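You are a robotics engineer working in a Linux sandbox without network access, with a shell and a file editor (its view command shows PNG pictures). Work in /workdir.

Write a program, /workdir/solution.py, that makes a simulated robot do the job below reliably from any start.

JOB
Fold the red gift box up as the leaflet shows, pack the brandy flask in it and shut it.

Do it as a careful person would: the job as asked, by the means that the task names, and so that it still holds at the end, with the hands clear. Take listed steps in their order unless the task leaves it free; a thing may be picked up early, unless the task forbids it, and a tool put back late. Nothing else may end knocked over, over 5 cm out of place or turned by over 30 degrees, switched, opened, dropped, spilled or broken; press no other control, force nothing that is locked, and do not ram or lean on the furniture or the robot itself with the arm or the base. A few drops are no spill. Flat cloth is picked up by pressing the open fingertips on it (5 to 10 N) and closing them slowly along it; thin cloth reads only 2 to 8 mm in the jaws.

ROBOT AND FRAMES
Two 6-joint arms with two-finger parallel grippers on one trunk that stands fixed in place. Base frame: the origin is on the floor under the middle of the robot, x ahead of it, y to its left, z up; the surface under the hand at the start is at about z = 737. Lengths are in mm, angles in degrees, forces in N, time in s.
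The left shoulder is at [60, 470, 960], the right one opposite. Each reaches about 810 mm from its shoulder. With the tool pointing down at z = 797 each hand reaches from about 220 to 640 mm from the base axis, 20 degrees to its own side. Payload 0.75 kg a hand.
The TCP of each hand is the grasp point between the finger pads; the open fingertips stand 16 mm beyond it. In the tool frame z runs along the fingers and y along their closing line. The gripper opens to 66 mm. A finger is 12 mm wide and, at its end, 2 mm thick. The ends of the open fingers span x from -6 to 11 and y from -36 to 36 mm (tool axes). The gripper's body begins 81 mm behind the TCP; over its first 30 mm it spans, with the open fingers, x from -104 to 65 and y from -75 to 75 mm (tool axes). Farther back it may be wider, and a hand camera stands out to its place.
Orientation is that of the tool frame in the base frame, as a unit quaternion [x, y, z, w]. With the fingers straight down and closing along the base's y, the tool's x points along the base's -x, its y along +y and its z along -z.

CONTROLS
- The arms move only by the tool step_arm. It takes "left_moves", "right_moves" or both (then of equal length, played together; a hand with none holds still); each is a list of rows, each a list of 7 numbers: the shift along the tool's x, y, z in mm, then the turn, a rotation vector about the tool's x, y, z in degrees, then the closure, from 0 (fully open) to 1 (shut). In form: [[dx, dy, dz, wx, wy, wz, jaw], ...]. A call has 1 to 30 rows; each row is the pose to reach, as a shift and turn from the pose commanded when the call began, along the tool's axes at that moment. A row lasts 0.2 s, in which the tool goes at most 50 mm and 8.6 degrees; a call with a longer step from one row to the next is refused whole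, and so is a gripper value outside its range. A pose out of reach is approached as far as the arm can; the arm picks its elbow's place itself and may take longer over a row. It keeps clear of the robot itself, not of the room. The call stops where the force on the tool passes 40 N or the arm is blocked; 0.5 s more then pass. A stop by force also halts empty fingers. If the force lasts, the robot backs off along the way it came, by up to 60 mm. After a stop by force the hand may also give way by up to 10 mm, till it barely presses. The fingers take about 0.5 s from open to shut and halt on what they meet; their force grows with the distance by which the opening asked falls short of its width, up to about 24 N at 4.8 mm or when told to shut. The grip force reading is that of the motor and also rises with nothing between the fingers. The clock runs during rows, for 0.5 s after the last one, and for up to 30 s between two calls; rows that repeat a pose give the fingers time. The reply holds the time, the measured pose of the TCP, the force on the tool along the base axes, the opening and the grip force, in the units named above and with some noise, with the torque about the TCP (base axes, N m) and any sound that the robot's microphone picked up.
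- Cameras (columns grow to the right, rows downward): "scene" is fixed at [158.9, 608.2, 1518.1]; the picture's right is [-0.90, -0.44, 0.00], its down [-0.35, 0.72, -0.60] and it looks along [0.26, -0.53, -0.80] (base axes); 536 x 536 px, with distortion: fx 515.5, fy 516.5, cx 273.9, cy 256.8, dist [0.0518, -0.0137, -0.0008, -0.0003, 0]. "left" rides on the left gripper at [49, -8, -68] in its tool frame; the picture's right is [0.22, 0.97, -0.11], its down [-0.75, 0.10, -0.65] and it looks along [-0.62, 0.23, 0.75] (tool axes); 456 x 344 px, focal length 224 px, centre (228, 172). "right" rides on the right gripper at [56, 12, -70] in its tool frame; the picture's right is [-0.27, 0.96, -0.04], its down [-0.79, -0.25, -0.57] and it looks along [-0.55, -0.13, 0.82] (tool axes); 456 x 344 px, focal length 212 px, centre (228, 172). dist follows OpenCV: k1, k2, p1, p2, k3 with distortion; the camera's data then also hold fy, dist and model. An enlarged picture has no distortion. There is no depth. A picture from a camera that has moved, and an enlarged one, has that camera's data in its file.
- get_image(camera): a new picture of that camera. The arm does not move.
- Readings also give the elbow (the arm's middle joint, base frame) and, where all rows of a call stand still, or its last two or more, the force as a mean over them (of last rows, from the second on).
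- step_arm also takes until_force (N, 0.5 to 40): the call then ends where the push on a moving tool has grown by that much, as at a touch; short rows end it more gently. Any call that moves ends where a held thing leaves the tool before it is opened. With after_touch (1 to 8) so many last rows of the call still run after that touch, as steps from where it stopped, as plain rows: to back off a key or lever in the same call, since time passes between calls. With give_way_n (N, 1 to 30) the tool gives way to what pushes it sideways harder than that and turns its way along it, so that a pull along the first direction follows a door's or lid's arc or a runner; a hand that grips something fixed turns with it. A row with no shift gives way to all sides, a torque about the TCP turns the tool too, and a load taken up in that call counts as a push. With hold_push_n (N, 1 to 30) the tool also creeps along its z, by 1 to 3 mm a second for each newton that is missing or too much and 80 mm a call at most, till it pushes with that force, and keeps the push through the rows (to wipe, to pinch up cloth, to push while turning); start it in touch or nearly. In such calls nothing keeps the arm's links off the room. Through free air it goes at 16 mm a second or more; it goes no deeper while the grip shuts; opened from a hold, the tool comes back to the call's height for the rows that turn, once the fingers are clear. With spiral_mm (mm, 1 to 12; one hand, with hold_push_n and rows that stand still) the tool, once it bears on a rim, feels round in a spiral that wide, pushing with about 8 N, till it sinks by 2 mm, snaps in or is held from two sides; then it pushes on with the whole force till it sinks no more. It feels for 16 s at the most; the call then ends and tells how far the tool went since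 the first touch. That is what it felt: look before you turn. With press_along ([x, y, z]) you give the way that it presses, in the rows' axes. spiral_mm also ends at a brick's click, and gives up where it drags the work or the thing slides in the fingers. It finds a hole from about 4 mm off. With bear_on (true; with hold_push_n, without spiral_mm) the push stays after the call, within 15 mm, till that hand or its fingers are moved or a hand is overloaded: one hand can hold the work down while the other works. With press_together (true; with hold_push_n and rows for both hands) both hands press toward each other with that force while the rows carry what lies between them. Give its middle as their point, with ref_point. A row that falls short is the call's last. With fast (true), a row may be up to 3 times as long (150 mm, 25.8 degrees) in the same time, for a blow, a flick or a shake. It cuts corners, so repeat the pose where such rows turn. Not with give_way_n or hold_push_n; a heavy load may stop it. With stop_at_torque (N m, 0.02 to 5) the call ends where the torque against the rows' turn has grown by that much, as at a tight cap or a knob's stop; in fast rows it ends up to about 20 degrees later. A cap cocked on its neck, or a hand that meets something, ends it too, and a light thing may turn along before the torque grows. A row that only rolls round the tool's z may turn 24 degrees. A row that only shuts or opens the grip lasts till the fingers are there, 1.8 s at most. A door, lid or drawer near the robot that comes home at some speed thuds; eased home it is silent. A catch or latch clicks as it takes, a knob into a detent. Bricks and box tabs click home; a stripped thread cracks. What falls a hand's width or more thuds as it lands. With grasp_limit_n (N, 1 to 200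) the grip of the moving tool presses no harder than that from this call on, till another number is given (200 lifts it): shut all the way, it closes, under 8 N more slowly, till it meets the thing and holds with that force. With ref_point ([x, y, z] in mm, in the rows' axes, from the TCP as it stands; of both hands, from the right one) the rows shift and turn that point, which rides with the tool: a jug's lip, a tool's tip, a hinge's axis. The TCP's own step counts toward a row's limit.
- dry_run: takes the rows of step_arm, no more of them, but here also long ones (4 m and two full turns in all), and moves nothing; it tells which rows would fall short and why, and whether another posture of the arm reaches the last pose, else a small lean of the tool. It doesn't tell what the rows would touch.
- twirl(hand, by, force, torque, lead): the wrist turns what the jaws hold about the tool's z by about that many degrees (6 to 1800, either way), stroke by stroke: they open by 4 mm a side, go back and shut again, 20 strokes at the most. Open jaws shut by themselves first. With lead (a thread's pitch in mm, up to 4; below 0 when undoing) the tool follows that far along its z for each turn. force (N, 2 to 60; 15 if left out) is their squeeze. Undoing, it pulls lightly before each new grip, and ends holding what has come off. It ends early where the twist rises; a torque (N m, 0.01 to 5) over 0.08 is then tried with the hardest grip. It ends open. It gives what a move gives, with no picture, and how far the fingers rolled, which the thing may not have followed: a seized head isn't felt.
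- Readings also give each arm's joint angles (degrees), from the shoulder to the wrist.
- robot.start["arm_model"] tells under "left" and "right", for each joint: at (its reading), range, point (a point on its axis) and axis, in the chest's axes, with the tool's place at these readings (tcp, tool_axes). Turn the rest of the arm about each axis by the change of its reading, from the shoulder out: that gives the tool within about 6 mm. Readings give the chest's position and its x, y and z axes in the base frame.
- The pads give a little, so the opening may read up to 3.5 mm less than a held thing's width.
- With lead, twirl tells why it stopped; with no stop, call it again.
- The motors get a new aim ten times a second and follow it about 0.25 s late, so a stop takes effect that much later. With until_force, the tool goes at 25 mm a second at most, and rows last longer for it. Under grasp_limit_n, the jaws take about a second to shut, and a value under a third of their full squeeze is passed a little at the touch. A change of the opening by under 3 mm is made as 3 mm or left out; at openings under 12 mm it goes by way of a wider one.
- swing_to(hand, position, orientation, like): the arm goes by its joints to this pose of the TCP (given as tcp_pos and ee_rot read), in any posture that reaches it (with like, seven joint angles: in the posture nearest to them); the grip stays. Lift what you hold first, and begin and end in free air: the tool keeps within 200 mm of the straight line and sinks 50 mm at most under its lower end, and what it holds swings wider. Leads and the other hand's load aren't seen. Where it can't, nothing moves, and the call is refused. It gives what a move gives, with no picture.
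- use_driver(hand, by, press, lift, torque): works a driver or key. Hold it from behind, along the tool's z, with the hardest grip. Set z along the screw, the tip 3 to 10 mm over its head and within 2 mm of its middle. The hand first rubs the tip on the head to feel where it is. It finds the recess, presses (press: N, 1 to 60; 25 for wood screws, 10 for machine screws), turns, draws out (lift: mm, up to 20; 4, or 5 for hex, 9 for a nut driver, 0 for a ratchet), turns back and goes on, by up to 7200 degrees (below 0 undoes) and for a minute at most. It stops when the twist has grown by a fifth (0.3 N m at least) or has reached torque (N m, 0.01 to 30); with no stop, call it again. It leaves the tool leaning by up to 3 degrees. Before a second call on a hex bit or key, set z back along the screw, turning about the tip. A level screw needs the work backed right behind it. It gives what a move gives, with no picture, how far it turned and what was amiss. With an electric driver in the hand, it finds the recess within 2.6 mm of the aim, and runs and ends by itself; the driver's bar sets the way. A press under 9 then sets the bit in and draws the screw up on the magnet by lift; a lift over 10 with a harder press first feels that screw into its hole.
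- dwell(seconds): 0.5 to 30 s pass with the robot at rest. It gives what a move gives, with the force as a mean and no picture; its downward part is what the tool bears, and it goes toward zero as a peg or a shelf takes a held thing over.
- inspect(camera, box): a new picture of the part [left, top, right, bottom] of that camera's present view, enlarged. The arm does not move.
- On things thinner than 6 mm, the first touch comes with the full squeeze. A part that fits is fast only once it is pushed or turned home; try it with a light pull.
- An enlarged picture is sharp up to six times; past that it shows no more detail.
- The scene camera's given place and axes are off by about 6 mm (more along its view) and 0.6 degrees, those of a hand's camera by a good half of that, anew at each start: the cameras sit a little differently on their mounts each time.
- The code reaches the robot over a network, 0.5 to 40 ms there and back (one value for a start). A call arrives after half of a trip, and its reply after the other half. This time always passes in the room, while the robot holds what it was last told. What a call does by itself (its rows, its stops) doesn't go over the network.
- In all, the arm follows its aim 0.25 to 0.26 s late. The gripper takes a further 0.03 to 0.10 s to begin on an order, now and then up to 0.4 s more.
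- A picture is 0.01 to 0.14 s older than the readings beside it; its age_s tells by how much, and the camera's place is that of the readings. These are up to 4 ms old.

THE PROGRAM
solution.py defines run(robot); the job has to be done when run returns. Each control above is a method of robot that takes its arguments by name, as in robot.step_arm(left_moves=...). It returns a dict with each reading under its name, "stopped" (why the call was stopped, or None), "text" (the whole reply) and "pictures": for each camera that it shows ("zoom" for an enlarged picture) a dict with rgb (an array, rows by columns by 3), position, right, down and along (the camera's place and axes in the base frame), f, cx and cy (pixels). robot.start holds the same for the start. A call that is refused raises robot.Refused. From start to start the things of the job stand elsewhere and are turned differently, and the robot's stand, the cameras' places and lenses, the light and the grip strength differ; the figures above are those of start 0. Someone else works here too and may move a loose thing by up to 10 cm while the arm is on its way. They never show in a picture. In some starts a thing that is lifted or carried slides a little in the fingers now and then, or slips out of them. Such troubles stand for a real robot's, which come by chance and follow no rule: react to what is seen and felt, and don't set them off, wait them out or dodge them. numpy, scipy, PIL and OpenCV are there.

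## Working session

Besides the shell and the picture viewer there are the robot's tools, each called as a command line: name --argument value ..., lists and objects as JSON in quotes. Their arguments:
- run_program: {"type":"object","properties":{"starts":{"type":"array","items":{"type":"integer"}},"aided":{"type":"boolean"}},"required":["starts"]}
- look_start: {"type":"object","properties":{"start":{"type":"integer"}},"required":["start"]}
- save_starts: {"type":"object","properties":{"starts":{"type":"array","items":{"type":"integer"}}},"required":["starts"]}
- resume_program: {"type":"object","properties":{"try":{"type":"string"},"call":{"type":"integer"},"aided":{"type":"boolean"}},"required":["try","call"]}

Start 0 reads:
time_s: 0.0
left_tcp_pos: [332.0, 319.5, 996.0]
left_ee_rot: [0.002, 1.0, 0.004, -0.009]
left_ft_force: [0.2, 0.3, 0.7]
left_ft_torque: [0.02, 0.01, -0.01]
left_finger_gap: 66.0
left_gripper_force: 0.0
left_joint angles: [29.0, -6.9, 0.0, 110.2, 0.0, 77.8, 28.7]
left_elbow: [80.0, 459.0, 1265.2]
right_tcp_pos: [286.1, -16.1, 1043.1]
right_ee_rot: [-0.004, 1.0, -0.011, -0.007]
right_ft_force: [-0.2, -0.6, 0.0]
right_ft_torque: [0.01, -0.04, 0.05]
right_finger_gap: 66.0
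right_gripper_force: 0.1
right_joint angles: [63.5, 35.0, 0.0, 41.3, 0.2, 105.2, 62.9]
right_elbow: [158.9, -272.2, 1172.2]
chest position: [-0.0, 0.1, 960.1]
chest axes: [[1.0, -0.0001, 0.0], [0.0001, 1.0, 0.0], [0.0, 0.0, 1.0]]
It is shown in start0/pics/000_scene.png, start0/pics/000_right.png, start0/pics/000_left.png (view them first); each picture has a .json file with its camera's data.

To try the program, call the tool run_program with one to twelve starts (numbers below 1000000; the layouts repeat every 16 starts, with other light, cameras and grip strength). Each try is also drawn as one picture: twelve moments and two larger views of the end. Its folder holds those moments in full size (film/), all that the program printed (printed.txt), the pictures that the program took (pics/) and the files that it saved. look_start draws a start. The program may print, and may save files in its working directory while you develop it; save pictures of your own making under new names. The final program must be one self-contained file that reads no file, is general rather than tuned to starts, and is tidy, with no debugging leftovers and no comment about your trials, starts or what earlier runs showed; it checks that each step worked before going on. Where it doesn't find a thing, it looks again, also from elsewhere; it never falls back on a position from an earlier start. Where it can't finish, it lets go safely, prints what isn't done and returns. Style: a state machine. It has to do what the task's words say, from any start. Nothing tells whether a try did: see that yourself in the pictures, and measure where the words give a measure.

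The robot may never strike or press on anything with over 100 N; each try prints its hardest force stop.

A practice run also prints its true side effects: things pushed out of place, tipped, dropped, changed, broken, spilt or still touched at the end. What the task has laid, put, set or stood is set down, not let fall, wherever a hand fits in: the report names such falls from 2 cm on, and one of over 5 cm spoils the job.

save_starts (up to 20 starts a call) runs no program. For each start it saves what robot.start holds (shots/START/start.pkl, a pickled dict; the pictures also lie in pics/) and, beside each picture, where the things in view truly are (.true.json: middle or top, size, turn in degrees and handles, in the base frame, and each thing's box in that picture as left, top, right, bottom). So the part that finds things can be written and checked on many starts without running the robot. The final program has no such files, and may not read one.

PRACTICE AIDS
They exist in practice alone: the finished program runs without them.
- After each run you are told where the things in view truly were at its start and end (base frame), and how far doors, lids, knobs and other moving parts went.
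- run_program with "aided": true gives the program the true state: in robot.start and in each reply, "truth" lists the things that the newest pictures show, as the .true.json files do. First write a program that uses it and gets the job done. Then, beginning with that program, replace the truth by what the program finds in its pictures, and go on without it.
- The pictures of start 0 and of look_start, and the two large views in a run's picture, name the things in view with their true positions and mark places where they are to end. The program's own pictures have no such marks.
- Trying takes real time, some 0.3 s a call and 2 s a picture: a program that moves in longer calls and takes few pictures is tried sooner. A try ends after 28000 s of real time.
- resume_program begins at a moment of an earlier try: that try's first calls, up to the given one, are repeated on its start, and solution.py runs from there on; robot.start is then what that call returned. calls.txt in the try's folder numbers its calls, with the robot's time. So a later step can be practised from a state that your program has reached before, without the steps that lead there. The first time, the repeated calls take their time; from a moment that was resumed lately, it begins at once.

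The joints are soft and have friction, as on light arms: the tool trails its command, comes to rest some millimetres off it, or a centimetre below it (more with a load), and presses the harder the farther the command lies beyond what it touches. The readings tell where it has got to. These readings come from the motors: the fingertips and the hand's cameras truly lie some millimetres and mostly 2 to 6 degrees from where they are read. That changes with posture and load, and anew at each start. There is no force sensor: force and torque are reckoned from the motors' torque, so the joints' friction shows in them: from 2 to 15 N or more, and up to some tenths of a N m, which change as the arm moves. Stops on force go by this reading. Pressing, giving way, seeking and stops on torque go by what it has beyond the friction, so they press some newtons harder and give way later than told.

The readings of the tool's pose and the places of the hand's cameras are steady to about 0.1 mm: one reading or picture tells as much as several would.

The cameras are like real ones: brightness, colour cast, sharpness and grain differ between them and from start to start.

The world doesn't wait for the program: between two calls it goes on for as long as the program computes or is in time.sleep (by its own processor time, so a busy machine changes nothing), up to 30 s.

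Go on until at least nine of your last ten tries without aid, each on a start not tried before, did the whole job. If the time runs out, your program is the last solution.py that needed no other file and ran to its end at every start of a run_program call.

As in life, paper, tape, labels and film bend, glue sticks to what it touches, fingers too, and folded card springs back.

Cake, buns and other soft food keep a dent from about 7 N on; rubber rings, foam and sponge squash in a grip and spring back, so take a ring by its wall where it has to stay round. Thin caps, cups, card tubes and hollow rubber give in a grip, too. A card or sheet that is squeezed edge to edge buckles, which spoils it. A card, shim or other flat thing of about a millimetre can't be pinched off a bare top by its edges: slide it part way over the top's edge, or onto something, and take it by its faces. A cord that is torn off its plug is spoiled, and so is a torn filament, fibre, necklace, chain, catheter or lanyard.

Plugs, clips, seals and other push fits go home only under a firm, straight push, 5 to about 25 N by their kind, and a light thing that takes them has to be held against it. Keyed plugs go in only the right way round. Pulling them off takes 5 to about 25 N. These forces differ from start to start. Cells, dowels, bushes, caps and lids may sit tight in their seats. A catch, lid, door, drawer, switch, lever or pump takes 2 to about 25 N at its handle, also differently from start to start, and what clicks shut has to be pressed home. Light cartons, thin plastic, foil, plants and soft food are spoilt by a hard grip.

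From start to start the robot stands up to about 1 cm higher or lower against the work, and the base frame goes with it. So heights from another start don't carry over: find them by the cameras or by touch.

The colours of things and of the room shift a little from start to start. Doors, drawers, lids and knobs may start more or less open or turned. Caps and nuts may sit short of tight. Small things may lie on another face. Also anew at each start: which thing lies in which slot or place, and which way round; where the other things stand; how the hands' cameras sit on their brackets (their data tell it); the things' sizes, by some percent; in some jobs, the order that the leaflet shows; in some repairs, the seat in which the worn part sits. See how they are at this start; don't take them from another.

```bash
cd /workdir; ls -laR . | head -50; cat start0/pics/*.json; nproc; free -g; python3 -c "import cv2,scipy,numpy;print(cv2.__version__,scipy.__version__,numpy.__version__)"
```

```text
.:
total 16
drwxr-xr-x  4 agent agent 4096 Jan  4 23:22 .
drwxr-xr-x 22 root  root  4096 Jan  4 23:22 ..
drwxr-xr-x  2 agent agent 4096 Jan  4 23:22 pics
drwxr-xr-x  3 agent agent 4096 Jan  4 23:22 start0

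./pics:
total 8
drwxr-xr-x 2 agent agent 4096 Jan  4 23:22 .
drwxr-xr-x 4 agent agent 4096 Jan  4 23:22 ..

./start0:
total 12
drwxr-xr-x 3 agent agent 4096 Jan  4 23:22 .
drwxr-xr-x 4 agent agent 4096 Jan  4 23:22 ..
drwxr-xr-x 2 agent agent 4096 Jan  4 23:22 pics

./start0/pics:
total 828
drwxr-xr-x 2 agent agent   4096 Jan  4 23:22 .
drwxr-xr-x 3 agent agent   4096 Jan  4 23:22 ..
-rw-r--r-- 1 agent agent    195 Jan  1  1970 000_left.json
-rw-r--r-- 1 agent agent 189275 Jan  1  1970 000_left.png
-rw-r--r-- 1 agent agent    196 Jan  1  1970 000_right.json
-rw-r--r-- 1 agent agent 217975 Jan  1  1970 000_right.png
-rw-r--r-- 1 agent agent    274 Jan  1  1970 000_scene.json
-rw-r--r-- 1 agent agent 411938 Jan  1  1970 000_scene.png
{"position": [284.1, 310.3, 1065.1], "right": [-0.2171, 0.9678, 0.1272], "down": [0.7614, 0.0863, 0.6426], "along": [0.611, 0.2363, -0.7556], "f": 224.4, "cx": 228.0, "cy": 172.0, "age_s": 0.097}{"position": [231.0, -4.0, 1114.3], "right": [0.2659, 0.9639, 0.0127], "down": [0.7973, -0.2272, 0.5592], "along": [0.5419, -0.1386, -0.8289], "f": 212.0, "cx": 228.0, "cy": 172.0, "age_s": 0.099}{"position": [158.9, 608.2, 1518.1], "right": [-0.897, -0.442, 0.0], "down": [-0.355, 0.7206, -0.5956], "along": [0.2632, -0.5343, -0.8033], "f": 515.5, "cx": 273.9, "cy": 256.8, "fy": 516.5, "dist": [0.0518, -0.0137, -0.0008, -0.0003, 0], "model": "radial", "age_s": 0.105}2
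               total        used        free      shared  buff/cache   available
Mem:               3           0           3           0           0           3
Swap:              0           0           0
4.12.0 1.16.1 2.3.5
```

View /workdir/start0/pics/000_scene.png

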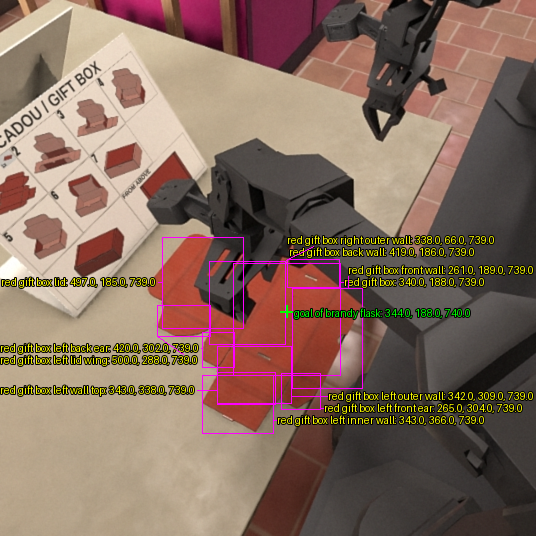

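View /workdir/start0/pics/000_right.png

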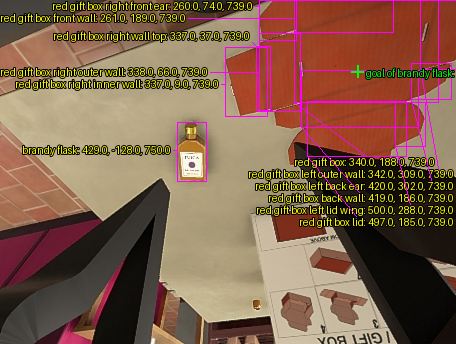

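View /workdir/start0/pics/000_left.png

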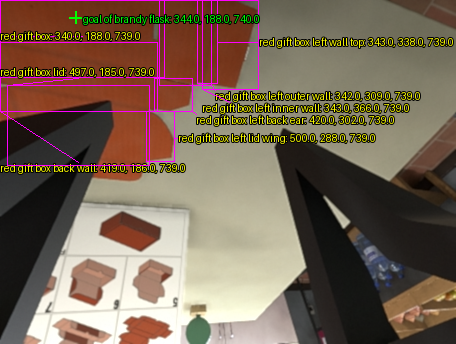

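save_starts --starts '[0,1,2,3,4,5,6,7,8,9,10,11,12,13,14,15]'

```text
shots/0: start.pkl, pics/000_scene.true.json, pics/000_right.true.json, pics/000_left.true.json
shots/1: start.pkl, pics/000_scene.true.json, pics/000_right.true.json, pics/000_left.true.json
shots/2: start.pkl, pics/000_scene.true.json, pics/000_right.true.json, pics/000_left.true.json
shots/3: start.pkl, pics/000_scene.true.json, pics/000_right.true.json, pics/000_left.true.json
shots/4: start.pkl, pics/000_scene.true.json, pics/000_right.true.json, pics/000_left.true.json
shots/5: start.pkl, pics/000_scene.true.json, pics/000_right.true.json, pics/000_left.true.json
shots/6: start.pkl, pics/000_scene.true.json, pics/000_right.true.json, pics/000_left.true.json
shots/7: start.pkl, pics/000_scene.true.json, pics/000_right.true.json, pics/000_left.true.json
shots/8: start.pkl, pics/000_scene.true.json, pics/000_right.true.json, pics/000_left.true.json
shots/9: start.pkl, pics/000_scene.true.json, pics/000_right.true.json, pics/000_left.true.json
shots/10: start.pkl, pics/000_scene.true.json, pics/000_right.true.json, pics/000_left.true.json
shots/11: start.pkl, pics/000_scene.true.json, pics/000_right.true.json, pics/000_left.true.json
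shots/12: start.pkl, pics/000_scene.true.json, pics/000_right.true.json, pics/000_left.true.json
shots/13: start.pkl, pics/000_scene.true.json, pics/000_right.true.json, pics/000_left.true.json
shots/14: start.pkl, pics/000_scene.true.json, pics/000_right.true.json, pics/000_left.true.json
shots/15: start.pkl, pics/000_scene.true.json, pics/000_right.true.json, pics/000_left.true.json
```

```bash
cd /workdir; ls shots/0/pics; cat shots/0/pics/000_scene.true.json; echo; cat shots/0/pics/000_right.true.json; python3 -c "
import pickle
s=pickle.load(open('shots/0/start.pkl','rb'))
for k,v in s.items():
    if k!='pictures': print(k,':',v)
    else:
        for c,p in v.items(): print(c,{a:(b if a!='rgb' else b.shape) for a,b in p.items()})
"
```

```text
000_left.json
000_left.png
000_left.true.json
000_right.json
000_right.png
000_right.true.json
000_scene.json
000_scene.png
000_scene.true.json
{"time_s": 0.0, "things": [{"name": "red gift box", "centre": [340.0, 188.0, 739.0], "size": [191.0, 107.0, 3.0], "yaw": -91.0, "tilt": 0, "foot_top_z": [737.0, 740.0], "box": [233, 263, 340, 375]}, {"name": "brandy flask", "centre": [429.0, -128.0, 750.0], "size": [127.0, 54.0, 25.0], "yaw": 159.0, "tilt": 0, "foot_top_z": [737.0, 762.0]}, {"name": "red gift box inside", "top": [344.0, 188.0, 740.0], "size": [147.0, 80.0], "yaw": -91.0}, {"name": "red gift box left outer wall", "centre": [342.0, 309.0, 739.0], "moves": "turns", "axis": [1.0, -0.02, 0.0], "pivot": [342.0, 283.0, 739.0], "now": -0.0, "shut_open": [90.0, 0.0], "box": [217, 346, 291, 403]}, {"name": "red gift box left wall top", "centre": [343.0, 338.0, 739.0], "moves": "turns", "axis": [1.0, -0.02, 0.0], "pivot": [343.0, 335.0, 739.0], "now": -0.0, "shut_open": [90.0, 0.0], "box": [217, 372, 275, 404]}, {"name": "red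 gift box left inner wall", "centre": [343.0, 366.0, 739.0], "handles": [[344.0, 384.0, 739.0]], "moves": "turns", "axis": [1.0, -0.02, 0.0], "pivot": [343.0, 341.0, 739.0], "now": 0.0, "shut_open": [90.0, 0.0], "box": [202, 375, 273, 433]}, {"name": "red gift box left front ear", "centre": [265.0, 304.0, 739.0], "handles": [[269.0, 322.0, 739.0]], "moves": "turns", "axis": [1.0, -0.02, 0.0], "pivot": [262.0, 281.0, 739.0], "now": -0.0, "shut_open": [90.0, 0.0], "box": [281, 373, 320, 409]}, {"name": "red gift box left back ear", "centre": [420.0, 302.0, 739.0], "handles": [[416.0, 320.0, 739.0]], "moves": "turns", "axis": [1.0, -0.02, 0.0], "pivot": [422.0, 279.0, 739.0], "now": 0.0, "shut_open": [90.0, 0.0], "box": [202, 332, 234, 367]}, {"name": "red gift box front wall", "centre": [261.0, 189.0, 739.0], "moves": "turns", "axis": [0.02, 1.0, 0.0], "pivot": [287.0, 189.0, 739.0], "now": 0.0, "shut_open": [90.0, 0.0], "box": [292, 288, 362, 388]}, {"name": "red gift box back wall", "centre": [419.0, 186.0, 739.0], "moves": "turns", "axis": [-0.02, -1.0, 0.0], "pivot": [394.0, 187.0, 739.0], "now": -0.0, "shut_open": [90.0, 0.0], "box": [209, 261, 285, 344]}, {"name": "red gift box right inner wall", "centre": [337.0, 9.0, 739.0], "handles": [[337.0, -8.0, 739.0]], "moves": "turns", "axis": [-1.0, 0.02, 0.0], "pivot": [337.0, 34.0, 739.0], "now": 0.0, "shut_open": [90.0, 0.0]}, {"name": "red gift box left lid wing", "centre": [500.0, 288.0, 739.0], "handles": [[512.0, 303.0, 739.0]], "moves": "turns", "axis": [1.0, -0.02, 0.0], "pivot": [497.0, 269.0, 739.0], "now": 0.0, "shut_open": [90.0, 0.0], "box": [157, 305, 210, 336]}, {"name": "red gift box right wall top", "centre": [337.0, 37.0, 739.0], "moves": "turns", "axis": [-1.0, 0.02, 0.0], "pivot": [338.0, 41.0, 739.0],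 "now": -0.0, "shut_open": [90.0, 0.0]}, {"name": "red gift box right front ear", "centre": [260.0, 74.0, 739.0], "handles": [[264.0, 56.0, 739.0]], "moves": "turns", "axis": [-1.0, 0.02, 0.0], "pivot": [259.0, 97.0, 739.0], "now": -0.0, "shut_open": [90.0, 0.0]}, {"name": "red gift box right outer wall", "centre": [338.0, 66.0, 739.0], "moves": "turns", "axis": [-1.0, 0.02, 0.0], "pivot": [338.0, 92.0, 739.0], "now": -0.0, "shut_open": [90.0, 0.0], "box": [287, 259, 339, 287]}, {"name": "red gift box lid", "centre": [497.0, 185.0, 739.0], "moves": "turns", "axis": [-0.02, -1.0, 0.0], "pivot": [445.0, 186.0, 739.0], "now": -0.0, "shut_open": [90.0, 0.0], "box": [162, 237, 243, 328]}]}
{"time_s": 0.0, "things": [{"name": "red gift box", "centre": [340.0, 188.0, 739.0], "size": [191.0, 107.0, 3.0], "yaw": -91.0, "tilt": 0, "foot_top_z": [737.0, 740.0], "box": [294, 0, 438, 102]}, {"name": "brandy flask", "centre": [429.0, -128.0, 750.0], "size": [127.0, 54.0, 25.0], "yaw": 159.0, "tilt": 0, "foot_top_z": [737.0, 762.0], "box": [177, 122, 206, 181]}, {"name": "red gift box inside", "top": [344.0, 188.0, 740.0], "size": [147.0, 80.0], "yaw": -91.0}, {"name": "red gift box left outer wall", "centre": [342.0, 309.0, 739.0], "moves": "turns", "axis": [1.0, -0.02, 0.0], "pivot": [342.0, 283.0, 739.0], "now": -0.0, "shut_open": [90.0, 0.0], "box": [420, 0, 456, 69]}, {"name": "red gift box left wall top", "centre": [343.0, 338.0, 739.0], "moves": "turns", "axis": [1.0, -0.02, 0.0], "pivot": [343.0, 335.0, 739.0], "now": -0.0, "shut_open": [90.0, 0.0]}, {"name": "red gift box left inner wall", "centre": [343.0, 366.0, 739.0], "handles": [[344.0, 384.0, 739.0]], "moves": "turns", "axis": [1.0, -0.02, 0.0], "pivot": [343.0, 341.0, 739.0], "now": 0.0, "shut_open": [90.0, 0.0]}, {"name":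 "red gift box left front ear", "centre": [265.0, 304.0, 739.0], "handles": [[269.0, 322.0, 739.0]], "moves": "turns", "axis": [1.0, -0.02, 0.0], "pivot": [262.0, 281.0, 739.0], "now": -0.0, "shut_open": [90.0, 0.0]}, {"name": "red gift box left back ear", "centre": [420.0, 302.0, 739.0], "handles": [[416.0, 320.0, 739.0]], "moves": "turns", "axis": [1.0, -0.02, 0.0], "pivot": [422.0, 279.0, 739.0], "now": 0.0, "shut_open": [90.0, 0.0], "box": [411, 63, 451, 99]}, {"name": "red gift box front wall", "centre": [261.0, 189.0, 739.0], "moves": "turns", "axis": [0.02, 1.0, 0.0], "pivot": [287.0, 189.0, 739.0], "now": 0.0, "shut_open": [90.0, 0.0], "box": [294, 0, 393, 32]}, {"name": "red gift box back wall", "centre": [419.0, 186.0, 739.0], "moves": "turns", "axis": [-0.02, -1.0, 0.0], "pivot": [394.0, 187.0, 739.0], "now": -0.0, "shut_open": [90.0, 0.0], "box": [301, 70, 418, 127]}, {"name": "red gift box right inner wall", "centre": [337.0, 9.0, 739.0], "handles": [[337.0, -8.0, 739.0]], "moves": "turns", "axis": [-1.0, 0.02, 0.0], "pivot": [337.0, 34.0, 739.0], "now": 0.0, "shut_open": [90.0, 0.0], "box": [225, 47, 267, 116]}, {"name": "red gift box left lid wing", "centre": [500.0, 288.0, 739.0], "handles": [[512.0, 303.0, 739.0]], "moves": "turns", "axis": [1.0, -0.02, 0.0], "pivot": [497.0, 269.0, 739.0], "now": 0.0, "shut_open": [90.0, 0.0], "box": [395, 102, 425, 146]}, {"name": "red gift box right wall top", "centre": [337.0, 37.0, 739.0], "moves": "turns", "axis": [-1.0, 0.02, 0.0], "pivot": [338.0, 41.0, 739.0], "now": -0.0, "shut_open": [90.0, 0.0], "box": [256, 46, 270, 110]}, {"name": "red gift box right front ear", "centre": [260.0, 74.0, 739.0], "handles": [[264.0, 56.0, 739.0]], "moves": "turns", "axis": [-1.0, 0.02, 0.0], "pivot": [259.0, 97.0, 739.0], "now":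 -0.0, "shut_open": [90.0, 0.0], "box": [259, 0, 296, 40]}, {"name": "red gift box right outer wall", "centre": [338.0, 66.0, 739.0], "moves": "turns", "axis": [-1.0, 0.02, 0.0], "pivot": [338.0, 92.0, 739.0], "now": -0.0, "shut_open": [90.0, 0.0], "box": [259, 33, 300, 111]}, {"name": "red gift box lid", "centre": [497.0, 185.0, 739.0], "moves": "turns", "axis": [-0.02, -1.0, 0.0], "pivot": [445.0, 186.0, 739.0], "now": -0.0, "shut_open": [90.0, 0.0], "box": [307, 101, 406, 156]}]}stopped : None
text : time_s: 0.0
left_tcp_pos: [332.0, 319.5, 996.0]
left_ee_rot: [0.002, 1.0, 0.004, -0.009]
left_ft_force: [0.2, 0.3, 0.7]
left_ft_torque: [0.02, 0.01, -0.01]
left_finger_gap: 66.0
left_gripper_force: 0.0
left_joint angles: [29.0, -6.9, 0.0, 110.2, 0.0, 77.8, 28.7]
left_elbow: [80.0, 459.0, 1265.2]
right_tcp_pos: [286.1, -16.1, 1043.1]
right_ee_rot: [-0.004, 1.0, -0.011, -0.007]
right_ft_force: [-0.2, -0.6, 0.0]
right_ft_torque: [0.01, -0.04, 0.05]
right_finger_gap: 66.0
right_gripper_force: 0.1
right_joint angles: [63.5, 35.0, 0.0, 41.3, 0.2, 105.2, 62.9]
right_elbow: [158.9, -272.2, 1172.2]
chest position: [-0.0, 0.1, 960.1]
chest axes: [[1.0, -0.0001, 0.0], [0.0001, 1.0, 0.0], [0.0, 0.0, 1.0]]
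time_s : 0.0
left_tcp_pos : [332.0, 319.5, 996.0]
left_ee_rot : [0.002, 1.0, 0.004, -0.009]
left_ft_force : [0.2, 0.3, 0.7]
left_ft_torque : [0.02, 0.01, -0.01]
left_finger_gap : 66.0
left_gripper_force : 0.0
left_joint angles : [29.0, -6.9, 0.0, 110.2, 0.0, 77.8, 28.7]
left_elbow : [80.0, 459.0, 1265.2]
right_tcp_pos : [286.1, -16.1, 1043.1]
right_ee_rot : [-0.004, 1.0, -0.011, -0.007]
right_ft_force : [-0.2, -0.6, 0.0]
right_ft_torque : [0.01, -0.04, 0.05]
right_finger_gap : 66.0
right_gripper_force : 0.1
right_joint angles : [63.5, 35.0, 0.0, 41.3, 0.2, 105.2, 62.9]
right_elbow : [158.9, -272.2, 1172.2]
chest position : [-0.0, 0.1, 960.1]
chest axes : [[1.0, -0.0001, 0.0], [0.0001, 1.0, 0.0], [0.0, 0.0, 1.0]]
scene {'position': array([ 158.9,  608.2, 1518.1]), 'right': array([-0.897, -0.442,  0.   ]), 'down': array([-0.355 ,  0.7206, -0.5956]), 'along': array([ 0.2632, -0.5343, -0.8033]), 'f': 515.5, 'cx': 273.9, 'cy': 256.8, 'fy': 516.5, 'dist': array([ 0.0518, -0.0137, -0.0008, -0.0003,  0.    ]), 'model': 'radial', 'age_s': 0.105, 'rgb': (536, 536, 3)}
right {'position': array([ 231. ,   -4. , 1114.3]), 'right': array([0.2659, 0.9639, 0.0127]), 'down': array([ 0.7973, -0.2272,  0.5592]), 'along': array([ 0.5419, -0.1386, -0.8289]), 'f': 212.0, 'cx': 228.0, 'cy': 172.0, 'age_s': 0.099, 'rgb': (344, 456, 3)}
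left {'position': array([ 284.1,  310.3, 1065.1]), 'right': array([-0.2171,  0.9678,  0.1272]), 'down': array([0.7614, 0.0863, 0.6426]), 'along': array([ 0.611 ,  0.2363, -0.7556]), 'f': 224.4, 'cx': 228.0, 'cy': 172.0, 'age_s': 0.097, 'rgb': (344, 456, 3)}
arm_model : {'left': {'at': [28.98, -6.91, 0.0, 110.24, 0.01, 77.81, 28.69], 'range': [[-175.0, 175.0], [-104.0, 70.0], [0.0, 0.0], [2.0, 178.0], [-175.0, 175.0], [-105.0, 126.0], [-175.0, 175.0]], 'point': [[60.0, 470.0, -48.0], [60.0, 470.0, 0.0], [60.0, 470.0, 0.0], [80.1, 458.8, 305.0], [250.4, 364.6, 258.9], [335.5, 317.4, 235.8], [333.7, 318.4, 131.1]], 'axis': [[0.0, 0.0, -1.0], [0.4845, 0.8748, 0.0], [0.0, 0.0, 0.0], [0.4845, 0.8748, 0.0], [-0.8512, 0.4714, 0.2305], [0.4844, 0.8748, -0.0001], [0.0175, -0.0095, 0.9998]], 'slides': [False, False, False, False, False, False, False], 'tcp': [332.1, 319.3, 36.1], 'tool_axes': [[-0.9999, 0.0041, 0.0168], [0.0043, 0.9999, 0.0095], [-0.0167, 0.0095, -0.9998]]}, 'right': {'at': [63.46, 35.01, 0.0, 41.25, 0.15, 105.23, 62.9], 'range': [[-175.0, 175.0], [-104.0, 70.0], [0.0, 0.0], [2.0, 178.0], [-175.0, 175.0], [-105.0, 126.0], [-175.0, 175.0]], 'point': [[60.0, -470.0, -48.1], [60.0, -470.0, 0.0], [60.0, -470.0, 0.0], [158.7, -272.4, 211.5], [245.5, -98.6, 259.0], [288.9, -11.7, 282.8], [287.5, -14.0, 178.1]], 'axis': [[0.0, 0.0, 1.0], [-0.8946, 0.4469, 0.0], [0.0, 0.0, 0.0], [-0.8946, 0.4469, 0.0], [0.4341, 0.869, 0.2374], [-0.8949, 0.4463, 0.0026], [-0.014, -0.0223, -0.9997]], 'slides': [False, False, False, False, False, False, False], 'tcp': [286.2, -16.1, 83.1], 'tool_axes': [[-0.9999, -0.0094, 0.0134], [-0.0097, 0.9997, -0.0221], [-0.0132, -0.0222, -0.9997]]}}
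```

```bash
cd /workdir; mkdir -p dbg; python3 -c "
import pickle,cv2,numpy as np
ims=[pickle.load(open(f'shots/{i}/start.pkl','rb'))['pictures']['scene']['rgb'] for i in range(16)]
for k in range(2):
    g=np.vstack([np.hstack(ims[k*8+r*4:k*8+r*4+4]) for r in range(2)])
    cv2.imwrite(f'dbg/scenes{k}.png',g[:,:,::-1])
"
```

```text
(no output)
```

View /workdir/dbg/scenes0.png

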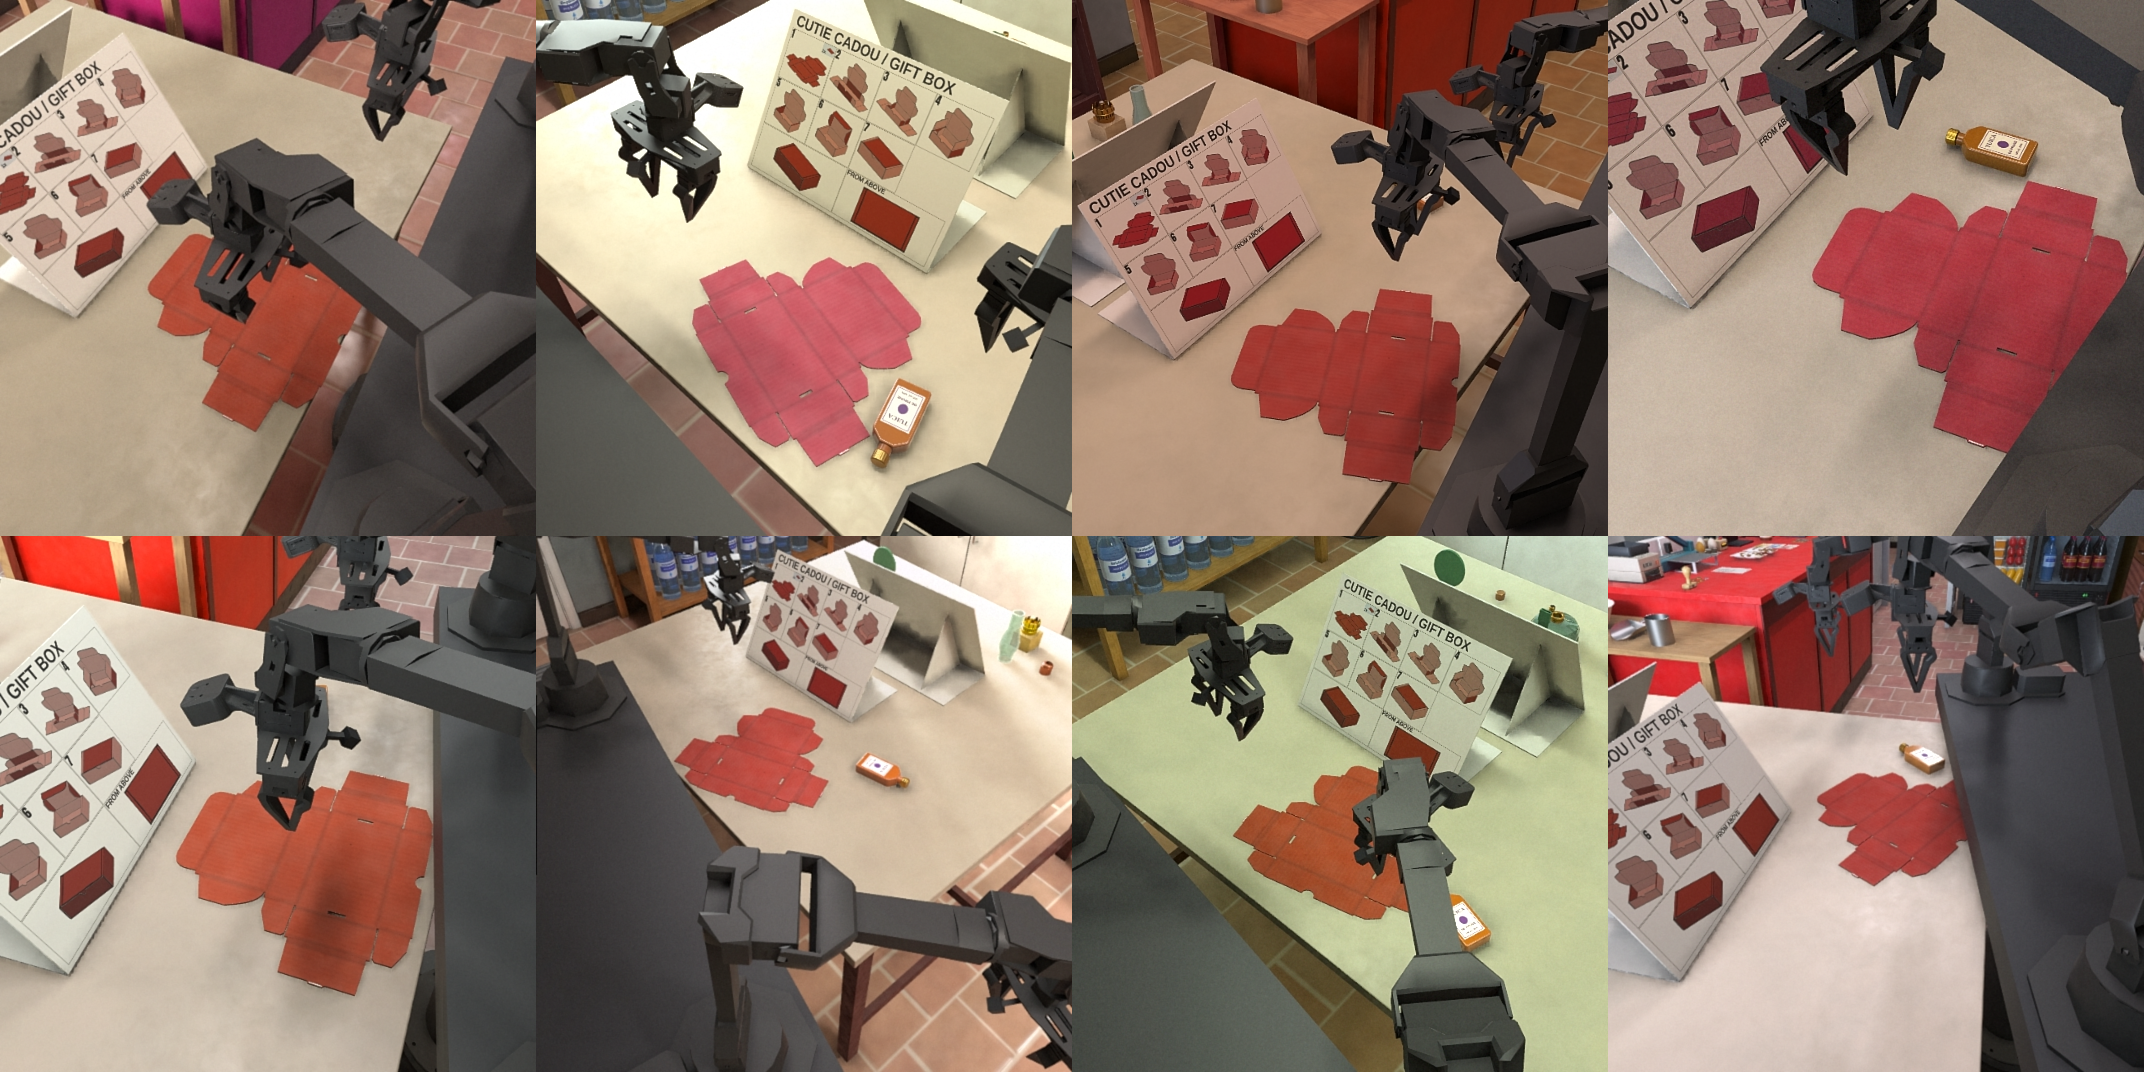

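View /workdir/dbg/scenes1.png

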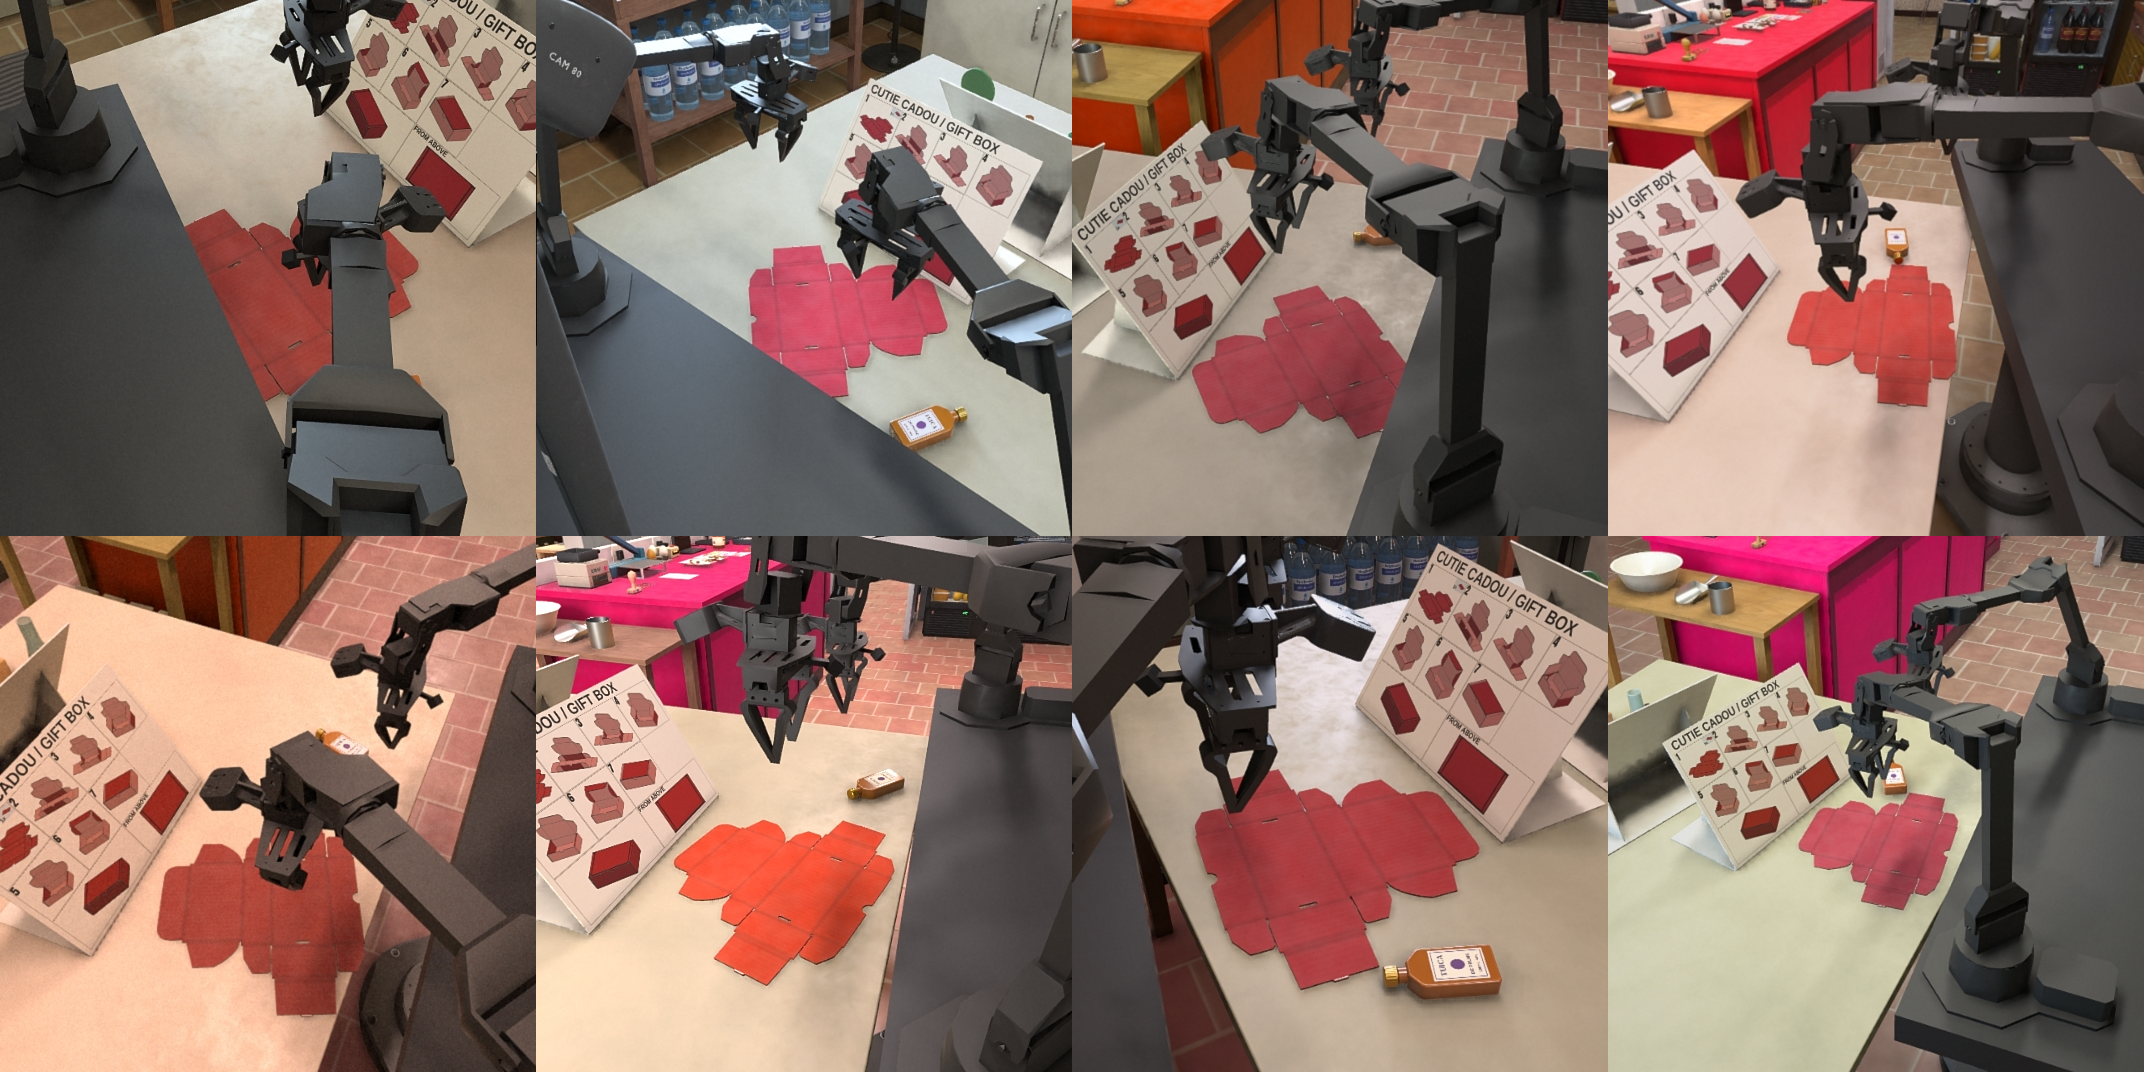

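```bash
cd /workdir; python3 -c "
import pickle,json
for i in range(16):
    T={}
    for c in ['scene','left','right']:
        for t in json.load(open(f'shots/{i}/pics/000_{c}.true.json'))['things']: T[t['name']]=t
    s=pickle.load(open(f'shots/{i}/start.pkl','rb'))
    b=T['red gift box'];f=T.get('brandy flask')
    print(i,b['centre'],b['size'],b['yaw'],b['foot_top_z'],'|',f and (f['centre'],f['size'],f['yaw'],f['tilt']),'|',s['left_tcp_pos'],s['right_tcp_pos'],s['pictures']['scene']['position'],s['pictures']['scene']['along'], [n for n in T if not n.startswith('red gift') and n!='brandy flask'])
"
```

```text
0 [340.0, 188.0, 739.0] [191.0, 107.0, 3.0] -91.0 [737.0, 740.0] | ([429.0, -128.0, 750.0], [127.0, 54.0, 25.0], 159.0, 0) | [332.0, 319.5, 996.0] [286.1, -16.1, 1043.1] [ 158.9  608.2 1518.1] [ 0.2632 -0.5343 -0.8033] []
1 [386.0, -28.0, 744.0] [188.0, 98.0, 3.0] -104.0 [742.0, 745.0] | ([417.0, -240.0, 755.0], [127.0, 54.0, 25.0], -163.0, 0) | [340.0, 95.5, 1013.1] [430.3, -357.4, 1038.3] [  35.4 -452.3 1588.3] [ 0.4467  0.4508 -0.7728] []
2 [344.0, 239.0, 746.0] [177.0, 111.0, 3.0] -71.0 [745.0, 748.0] | ([519.0, -239.0, 757.0], [127.0, 54.0, 25.0], -21.0, 0) | [334.1, 251.7, 1056.2] [283.6, -53.3, 1030.2] [  35.6  982.8 1706.9] [ 0.3537 -0.6484 -0.6742] []
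3 [276.0, 203.0, 743.0] [176.0, 107.0, 3.0] -75.0 [742.0, 745.0] | ([449.0, 6.0, 754.0], [127.0, 54.0, 25.0], 12.0, 0) | [376.2, 378.1, 1071.2] [286.0, 6.6, 943.5] [  72.2  731.3 1465.5] [ 0.3863 -0.5133 -0.7663] []
4 [289.0, 98.0, 745.0] [194.0, 111.0, 3.0] -99.0 [743.0, 746.0] | ([391.0, -246.0, 756.0], [127.0, 54.0, 25.0], 98.0, 0) | [363.8, 205.0, 979.2] [321.4, -145.4, 996.4] [ 304.2  686.8 1474. ] [ 0.1257 -0.7001 -0.7028] []
5 [345.0, 131.0, 749.0] [179.0, 101.0, 3.0] -54.0 [748.0, 751.0] | ([611.0, -40.0, 760.0], [127.0, 54.0, 25.0], -65.0, 0) | [416.3, 338.0, 989.7] [371.6, -652.9, 973.2] [  32.6 -740.6 1672.9] [ 0.3285  0.5661 -0.7561] ['leaflet']
6 [430.0, 172.0, 734.0] [188.0, 100.0, 3.0] -68.0 [733.0, 736.0] | ([504.0, -69.0, 745.0], [127.0, 54.0, 25.0], 79.0, 0) | [333.9, 302.9, 1039.6] [343.6, -74.2, 1000.5] [ -82.5 -468.8 1806.7] [ 0.4339  0.5151 -0.7392] []
7 [256.0, 6.0, 746.0] [185.0, 95.0, 3.0] -129.0 [744.0, 747.0] | ([244.0, -251.0, 757.0], [127.0, 54.0, 25.0], -52.0, 0) | [287.2, 28.6, 1057.2] [456.3, -369.8, 985.4] [ 330.4  812.1 1345.6] [ 0.0144 -0.826  -0.5635] []
8 [257.0, 127.0, 740.0] [187.0, 106.0, 3.0] -81.0 [739.0, 742.0] | ([360.0, -132.0, 751.0], [127.0, 54.0, 25.0], -105.0, 0) | [388.7, 269.3, 997.4] [285.4, -28.4, 940.3] [  40.1 -412.1 1590.9] [ 0.2303  0.5617 -0.7946] []
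9 [356.0, 178.0, 739.0] [178.0, 111.0, 3.0] -134.0 [738.0, 741.0] | ([286.0, -142.0, 750.0], [127.0, 54.0, 25.0], -27.0, 0) | [440.9, 336.8, 1006.8] [286.4, -18.8, 1002.4] [-356.7 -423.8 1723.3] [ 0.5631  0.4564 -0.6889] []
10 [320.0, 106.0, 735.0] [178.0, 106.0, 3.0] -48.0 [733.0, 736.0] | ([334.0, -264.0, 746.0], [127.0, 54.0, 25.0], 29.0, 0) | [358.6, 215.1, 1056.0] [326.2, -133.7, 1056.3] [  36.3  973.4 1614.4] [ 0.2398 -0.7608 -0.6031] []
11 [348.0, 141.0, 746.0] [193.0, 93.0, 3.0] -94.0 [744.0, 747.0] | ([360.0, -122.0, 757.0], [127.0, 54.0, 25.0], 92.0, 0) | [444.6, 353.5, 1019.5] [284.8, -38.9, 1052.4] [ 403.   837.6 1376. ] [ 0.017  -0.8035 -0.5951] []
12 [405.0, 159.0, 737.0] [179.0, 105.0, 3.0] -65.0 [735.0, 738.0] | ([466.0, -223.0, 748.0], [127.0, 54.0, 25.0], -19.0, 0) | [385.1, 243.9, 1010.1] [340.5, -87.3, 971.3] [ 261.4  563.5 1574.5] [ 0.2349 -0.5406 -0.8078] []
13 [325.0, 136.0, 743.0] [183.0, 101.0, 3.0] -106.0 [741.0, 744.0] | ([273.0, -199.0, 754.0], [127.0, 54.0, 25.0], 48.0, 0) | [330.7, 256.5, 1067.5] [332.4, -118.1, 975.9] [ 175.8  757.9 1316.6] [ 0.222  -0.8104 -0.5422] []
14 [366.0, 102.0, 748.0] [188.0, 106.0, 3.0] -89.0 [746.0, 749.0] | ([475.0, -140.0, 759.0], [127.0, 54.0, 25.0], 167.0, 0) | [365.1, 204.3, 1025.1] [269.0, -104.7, 1061.5] [ 193.7 -593.6 1403.1] [ 0.2615  0.7386 -0.6213] []
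15 [325.0, 116.0, 741.0] [190.0, 98.0, 3.0] -86.0 [739.0, 742.0] | ([440.0, -109.0, 752.0], [127.0, 54.0, 25.0], -63.0, 0) | [352.3, 223.4, 981.2] [345.0, -67.6, 992.8] [ -56.9 1288.2 1794.7] [ 0.2761 -0.7608 -0.5873] []
```

```bash
cd /workdir; cat > solution.py <<'E'
def run(robot):
    for box in ([235,0,355,120],[330,40,470,180],[210,80,330,200],[290,110,420,260],[150,250,270,370],[260,250,390,380],[180,350,310,480],[270,350,400,480],[40,50,220,230]):
        r=robot.inspect(camera='scene',box=box)
        print({k:(v if k!='rgb' else v.shape) for k,v in r['pictures']['zoom'].items()}, r['text'])
    print(r.keys())
    for t in robot.start['truth']: print(t)
E
```

```text
(no output)
```

run_program --starts '[1]' --aided true

```text
start 1: the program ran to its end; ended at 0 s after 9 calls; force stops 0; side effects: none; picture: runs/002_start1/film.png
truly, at the start (base frame, mm): red gift box middle [386.0, -28.0, 744.0], turned -104.0 degrees; brandy flask middle [417.0, -240.0, 755.0], turned -163.0 degrees; red gift box inside top [390.0, -29.0, 745.0], turned -104.0 degrees; red gift box left front ear middle [345.0, 97.0, 744.0], turned to -0.0 degrees (shut 90.0, open 0.0); red gift box left outer wall middle [414.0, 85.0, 744.0], turned to -0.0 degrees (shut 90.0, open 0.0); red gift box left wall top middle [420.0, 110.0, 744.0], turned to 0.0 degrees (shut 90.0, open 0.0); red gift box left inner wall middle [426.0, 134.0, 744.0], turned to 0.0 degrees (shut 90.0, open 0.0); red gift box front wall middle [317.0, -11.0, 744.0], turned to 0.0 degrees (shut 90.0, open 0.0); red gift box left back ear middle [481.0, 63.0, 744.0], turned to 0.0 degrees (shut 90.0, open 0.0); red gift box back wall middle [456.0, -46.0, 744.0], turned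 to -0.0 degrees (shut 90.0, open 0.0); red gift box left lid wing middle [548.0, 33.0, 744.0], turned to 0.0 degrees (shut 90.0, open 0.0); red gift box right inner wall middle [346.0, -191.0, 744.0], turned to 0.0 degrees (shut 90.0, open 0.0); red gift box right front ear middle [291.0, -120.0, 744.0], turned to -0.0 degrees (shut 90.0, open 0.0); red gift box right back ear middle [427.0, -154.0, 744.0], turned to 0.0 degrees (shut 90.0, open 0.0); red gift box right wall top middle [352.0, -167.0, 744.0], turned to 0.0 degrees (shut 90.0, open 0.0); red gift box right outer wall middle [358.0, -142.0, 744.0], turned to -0.0 degrees (shut 90.0, open 0.0)
truly, at the end (base frame, mm): red gift box middle [386.0, -28.0, 744.0], turned -104.0 degrees; brandy flask middle [417.0, -240.0, 755.0], turned -163.0 degrees; red gift box inside top [390.0, -29.0, 745.0], turned -104.0 degrees; red gift box left front ear middle [345.0, 97.0, 744.0], turned to -0.0 degrees (shut 90.0, open 0.0); red gift box left outer wall middle [414.0, 85.0, 744.0], turned to -0.0 degrees (shut 90.0, open 0.0); red gift box left wall top middle [420.0, 110.0, 744.0], turned to 0.0 degrees (shut 90.0, open 0.0); red gift box left inner wall middle [426.0, 134.0, 744.0], turned to 0.0 degrees (shut 90.0, open 0.0); red gift box front wall middle [317.0, -11.0, 744.0], turned to 0.0 degrees (shut 90.0, open 0.0); red gift box left back ear middle [481.0, 63.0, 744.0], turned to 0.0 degrees (shut 90.0, open 0.0); red gift box back wall middle [456.0, -46.0, 744.0], turned to -0.0 degrees (shut 90.0, open 0.0); red gift box left lid wing middle [548.0, 33.0, 744.0], turned to 0.0 degrees (shut 90.0, open 0.0); red gift box right inner wall middle [346.0, -191.0, 744.0], turned to 0.0 degrees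 (shut 90.0, open 0.0); red gift box right front ear middle [291.0, -120.0, 744.0], turned to -0.0 degrees (shut 90.0, open 0.0); red gift box right back ear middle [427.0, -154.0, 744.0], turned to 0.0 degrees (shut 90.0, open 0.0); red gift box right wall top middle [352.0, -167.0, 744.0], turned to 0.0 degrees (shut 90.0, open 0.0); red gift box right outer wall middle [358.0, -142.0, 744.0], turned to -0.0 degrees (shut 90.0, open 0.0)
truly, parts that move: red gift box left front ear turns from 90 (shut) to 0 (open) degrees: -0 at the start, -0 to -0 on the way, -0 at the end; red gift box left outer wall turns from 90 (shut) to 0 (open) degrees: -0 at the start, -0 to -0 on the way, -0 at the end; red gift box left wall top turns from 90 (shut) to 0 (open) degrees: 0 at the start, 0 to 0 on the way, 0 at the end; red gift box left inner wall turns from 90 (shut) to 0 (open) degrees: 0 at the start, 0 to 0 on the way, 0 at the end; red gift box front wall turns from 90 (shut) to 0 (open) degrees: 0 at the start, 0 to 0 on the way, 0 at the end; red gift box left back ear turns from 90 (shut) to 0 (open) degrees: 0 at the start, 0 to 0 on the way, 0 at the end; red gift box back wall turns from 90 (shut) to 0 (open) degrees: -0 at the start, -0 to -0 on the way, -0 at the end; red gift box left lid wing turns from 90 (shut) to 0 (open) degrees: 0 at the start, 0 to 0 on the way, 0 at the end
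[90.0, 0.0]}
{'name': 'red gift box left outer wall', 'centre': [414.0, 85.0, 744.0], 'moves': 'turns', 'axis': [0.97, -0.24, 0.0], 'pivot': [409.0, 63.0, 744.0], 'now': -0.0, 'shut_open': [90.0, 0.0]}
{'name': 'red gift box left wall top', 'centre': [420.0, 110.0, 744.0], 'moves': 'turns', 'axis': [0.97, -0.24, 0.0], 'pivot': [420.0, 107.0, 744.0], 'now': 0.0, 'shut_open': [90.0, 0.0]}
{'name': 'red gift box left inner wall', 'centre': [426.0, 134.0, 744.0], 'handles': [[430.0, 148.0, 744.0]], 'moves': 'turns', 'axis': [0.97, -0.24, 0.0], 'pivot': [421.0, 113.0, 744.0], 'now': 0.0, 'shut_open': [90.0, 0.0]}
{'name': 'red gift box front wall', 'centre': [317.0, -11.0, 744.0], 'moves': 'turns', 'axis': [0.24, 0.97, 0.0], 'pivot': [338.0, -16.0, 744.0], 'now': 0.0, 'shut_open': [90.0, 0.0]}
{'name': 'red gift box left back ear', 'centre': [481.0, 63.0, 744.0], 'handles': [[482.0, 80.0, 744.0]], 'moves': 'turns', 'axis': [0.97, -0.24, 0.0], 'pivot': [478.0, 42.0, 744.0], 'now': 0.0, 'shut_open': [90.0, 0.0]}
{'name': 'red gift box back wall', 'centre': [456.0, -46.0, 744.0], 'moves': 'turns', 'axis': [-0.24, -0.97, 0.0], 'pivot': [434.0, -40.0, 744.0], 'now': -0.0, 'shut_open': [90.0, 0.0]}
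{'name': 'red gift box left lid wing', 'centre': [548.0, 33.0, 744.0], 'handles': [[561.0, 43.0, 744.0]], 'moves': 'turns', 'axis': [0.97, -0.24, 0.0], 'pivot': [542.0, 18.0, 744.0], 'now': 0.0, 'shut_open': [90.0, 0.0]}
{'name': 'red gift box right inner wall', 'centre': [346.0, -191.0, 744.0], 'handles': [[342.0, -205.0, 744.0]], 'moves': 'turns', 'axis': [-0.97, 0.24, 0.0], 'pivot': [351.0, -170.0, 744.0], 'now': 0.0, 'shut_open': [90.0, 0.0]}
{'name': 'red gift box right front ear', 'centre': [291.0, -120.0, 744.0], 'handles': [[290.0, -137.0, 744.0]], 'moves': 'turns', 'axis': [-0.97, 0.24, 0.0], 'pivot': [294.0, -99.0, 744.0], 'now': -0.0, 'shut_open': [90.0, 0.0]}
{'name': 'red gift box right back ear', 'centre': [427.0, -154.0, 744.0], 'handles': [[420.0, -169.0, 744.0]], 'moves': 'turns', 'axis': [-0.97, 0.24, 0.0], 'pivot': [434.0, -134.0, 744.0], 'now': 0.0, 'shut_open': [90.0, 0.0]}
{'name': 'red gift box right wall top', 'centre': [352.0, -167.0, 744.0], 'moves': 'turns', 'axis': [-0.97, 0.24, 0.0], 'pivot': [352.0, -163.0, 744.0], 'now': 0.0, 'shut_open': [90.0, 0.0]}
{'name': 'red gift box right outer wall', 'centre': [358.0, -142.0, 744.0], 'moves': 'turns', 'axis': [-0.97, 0.24, 0.0], 'pivot': [363.0, -120.0, 744.0], 'now': -0.0, 'shut_open': [90.0, 0.0]}
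```

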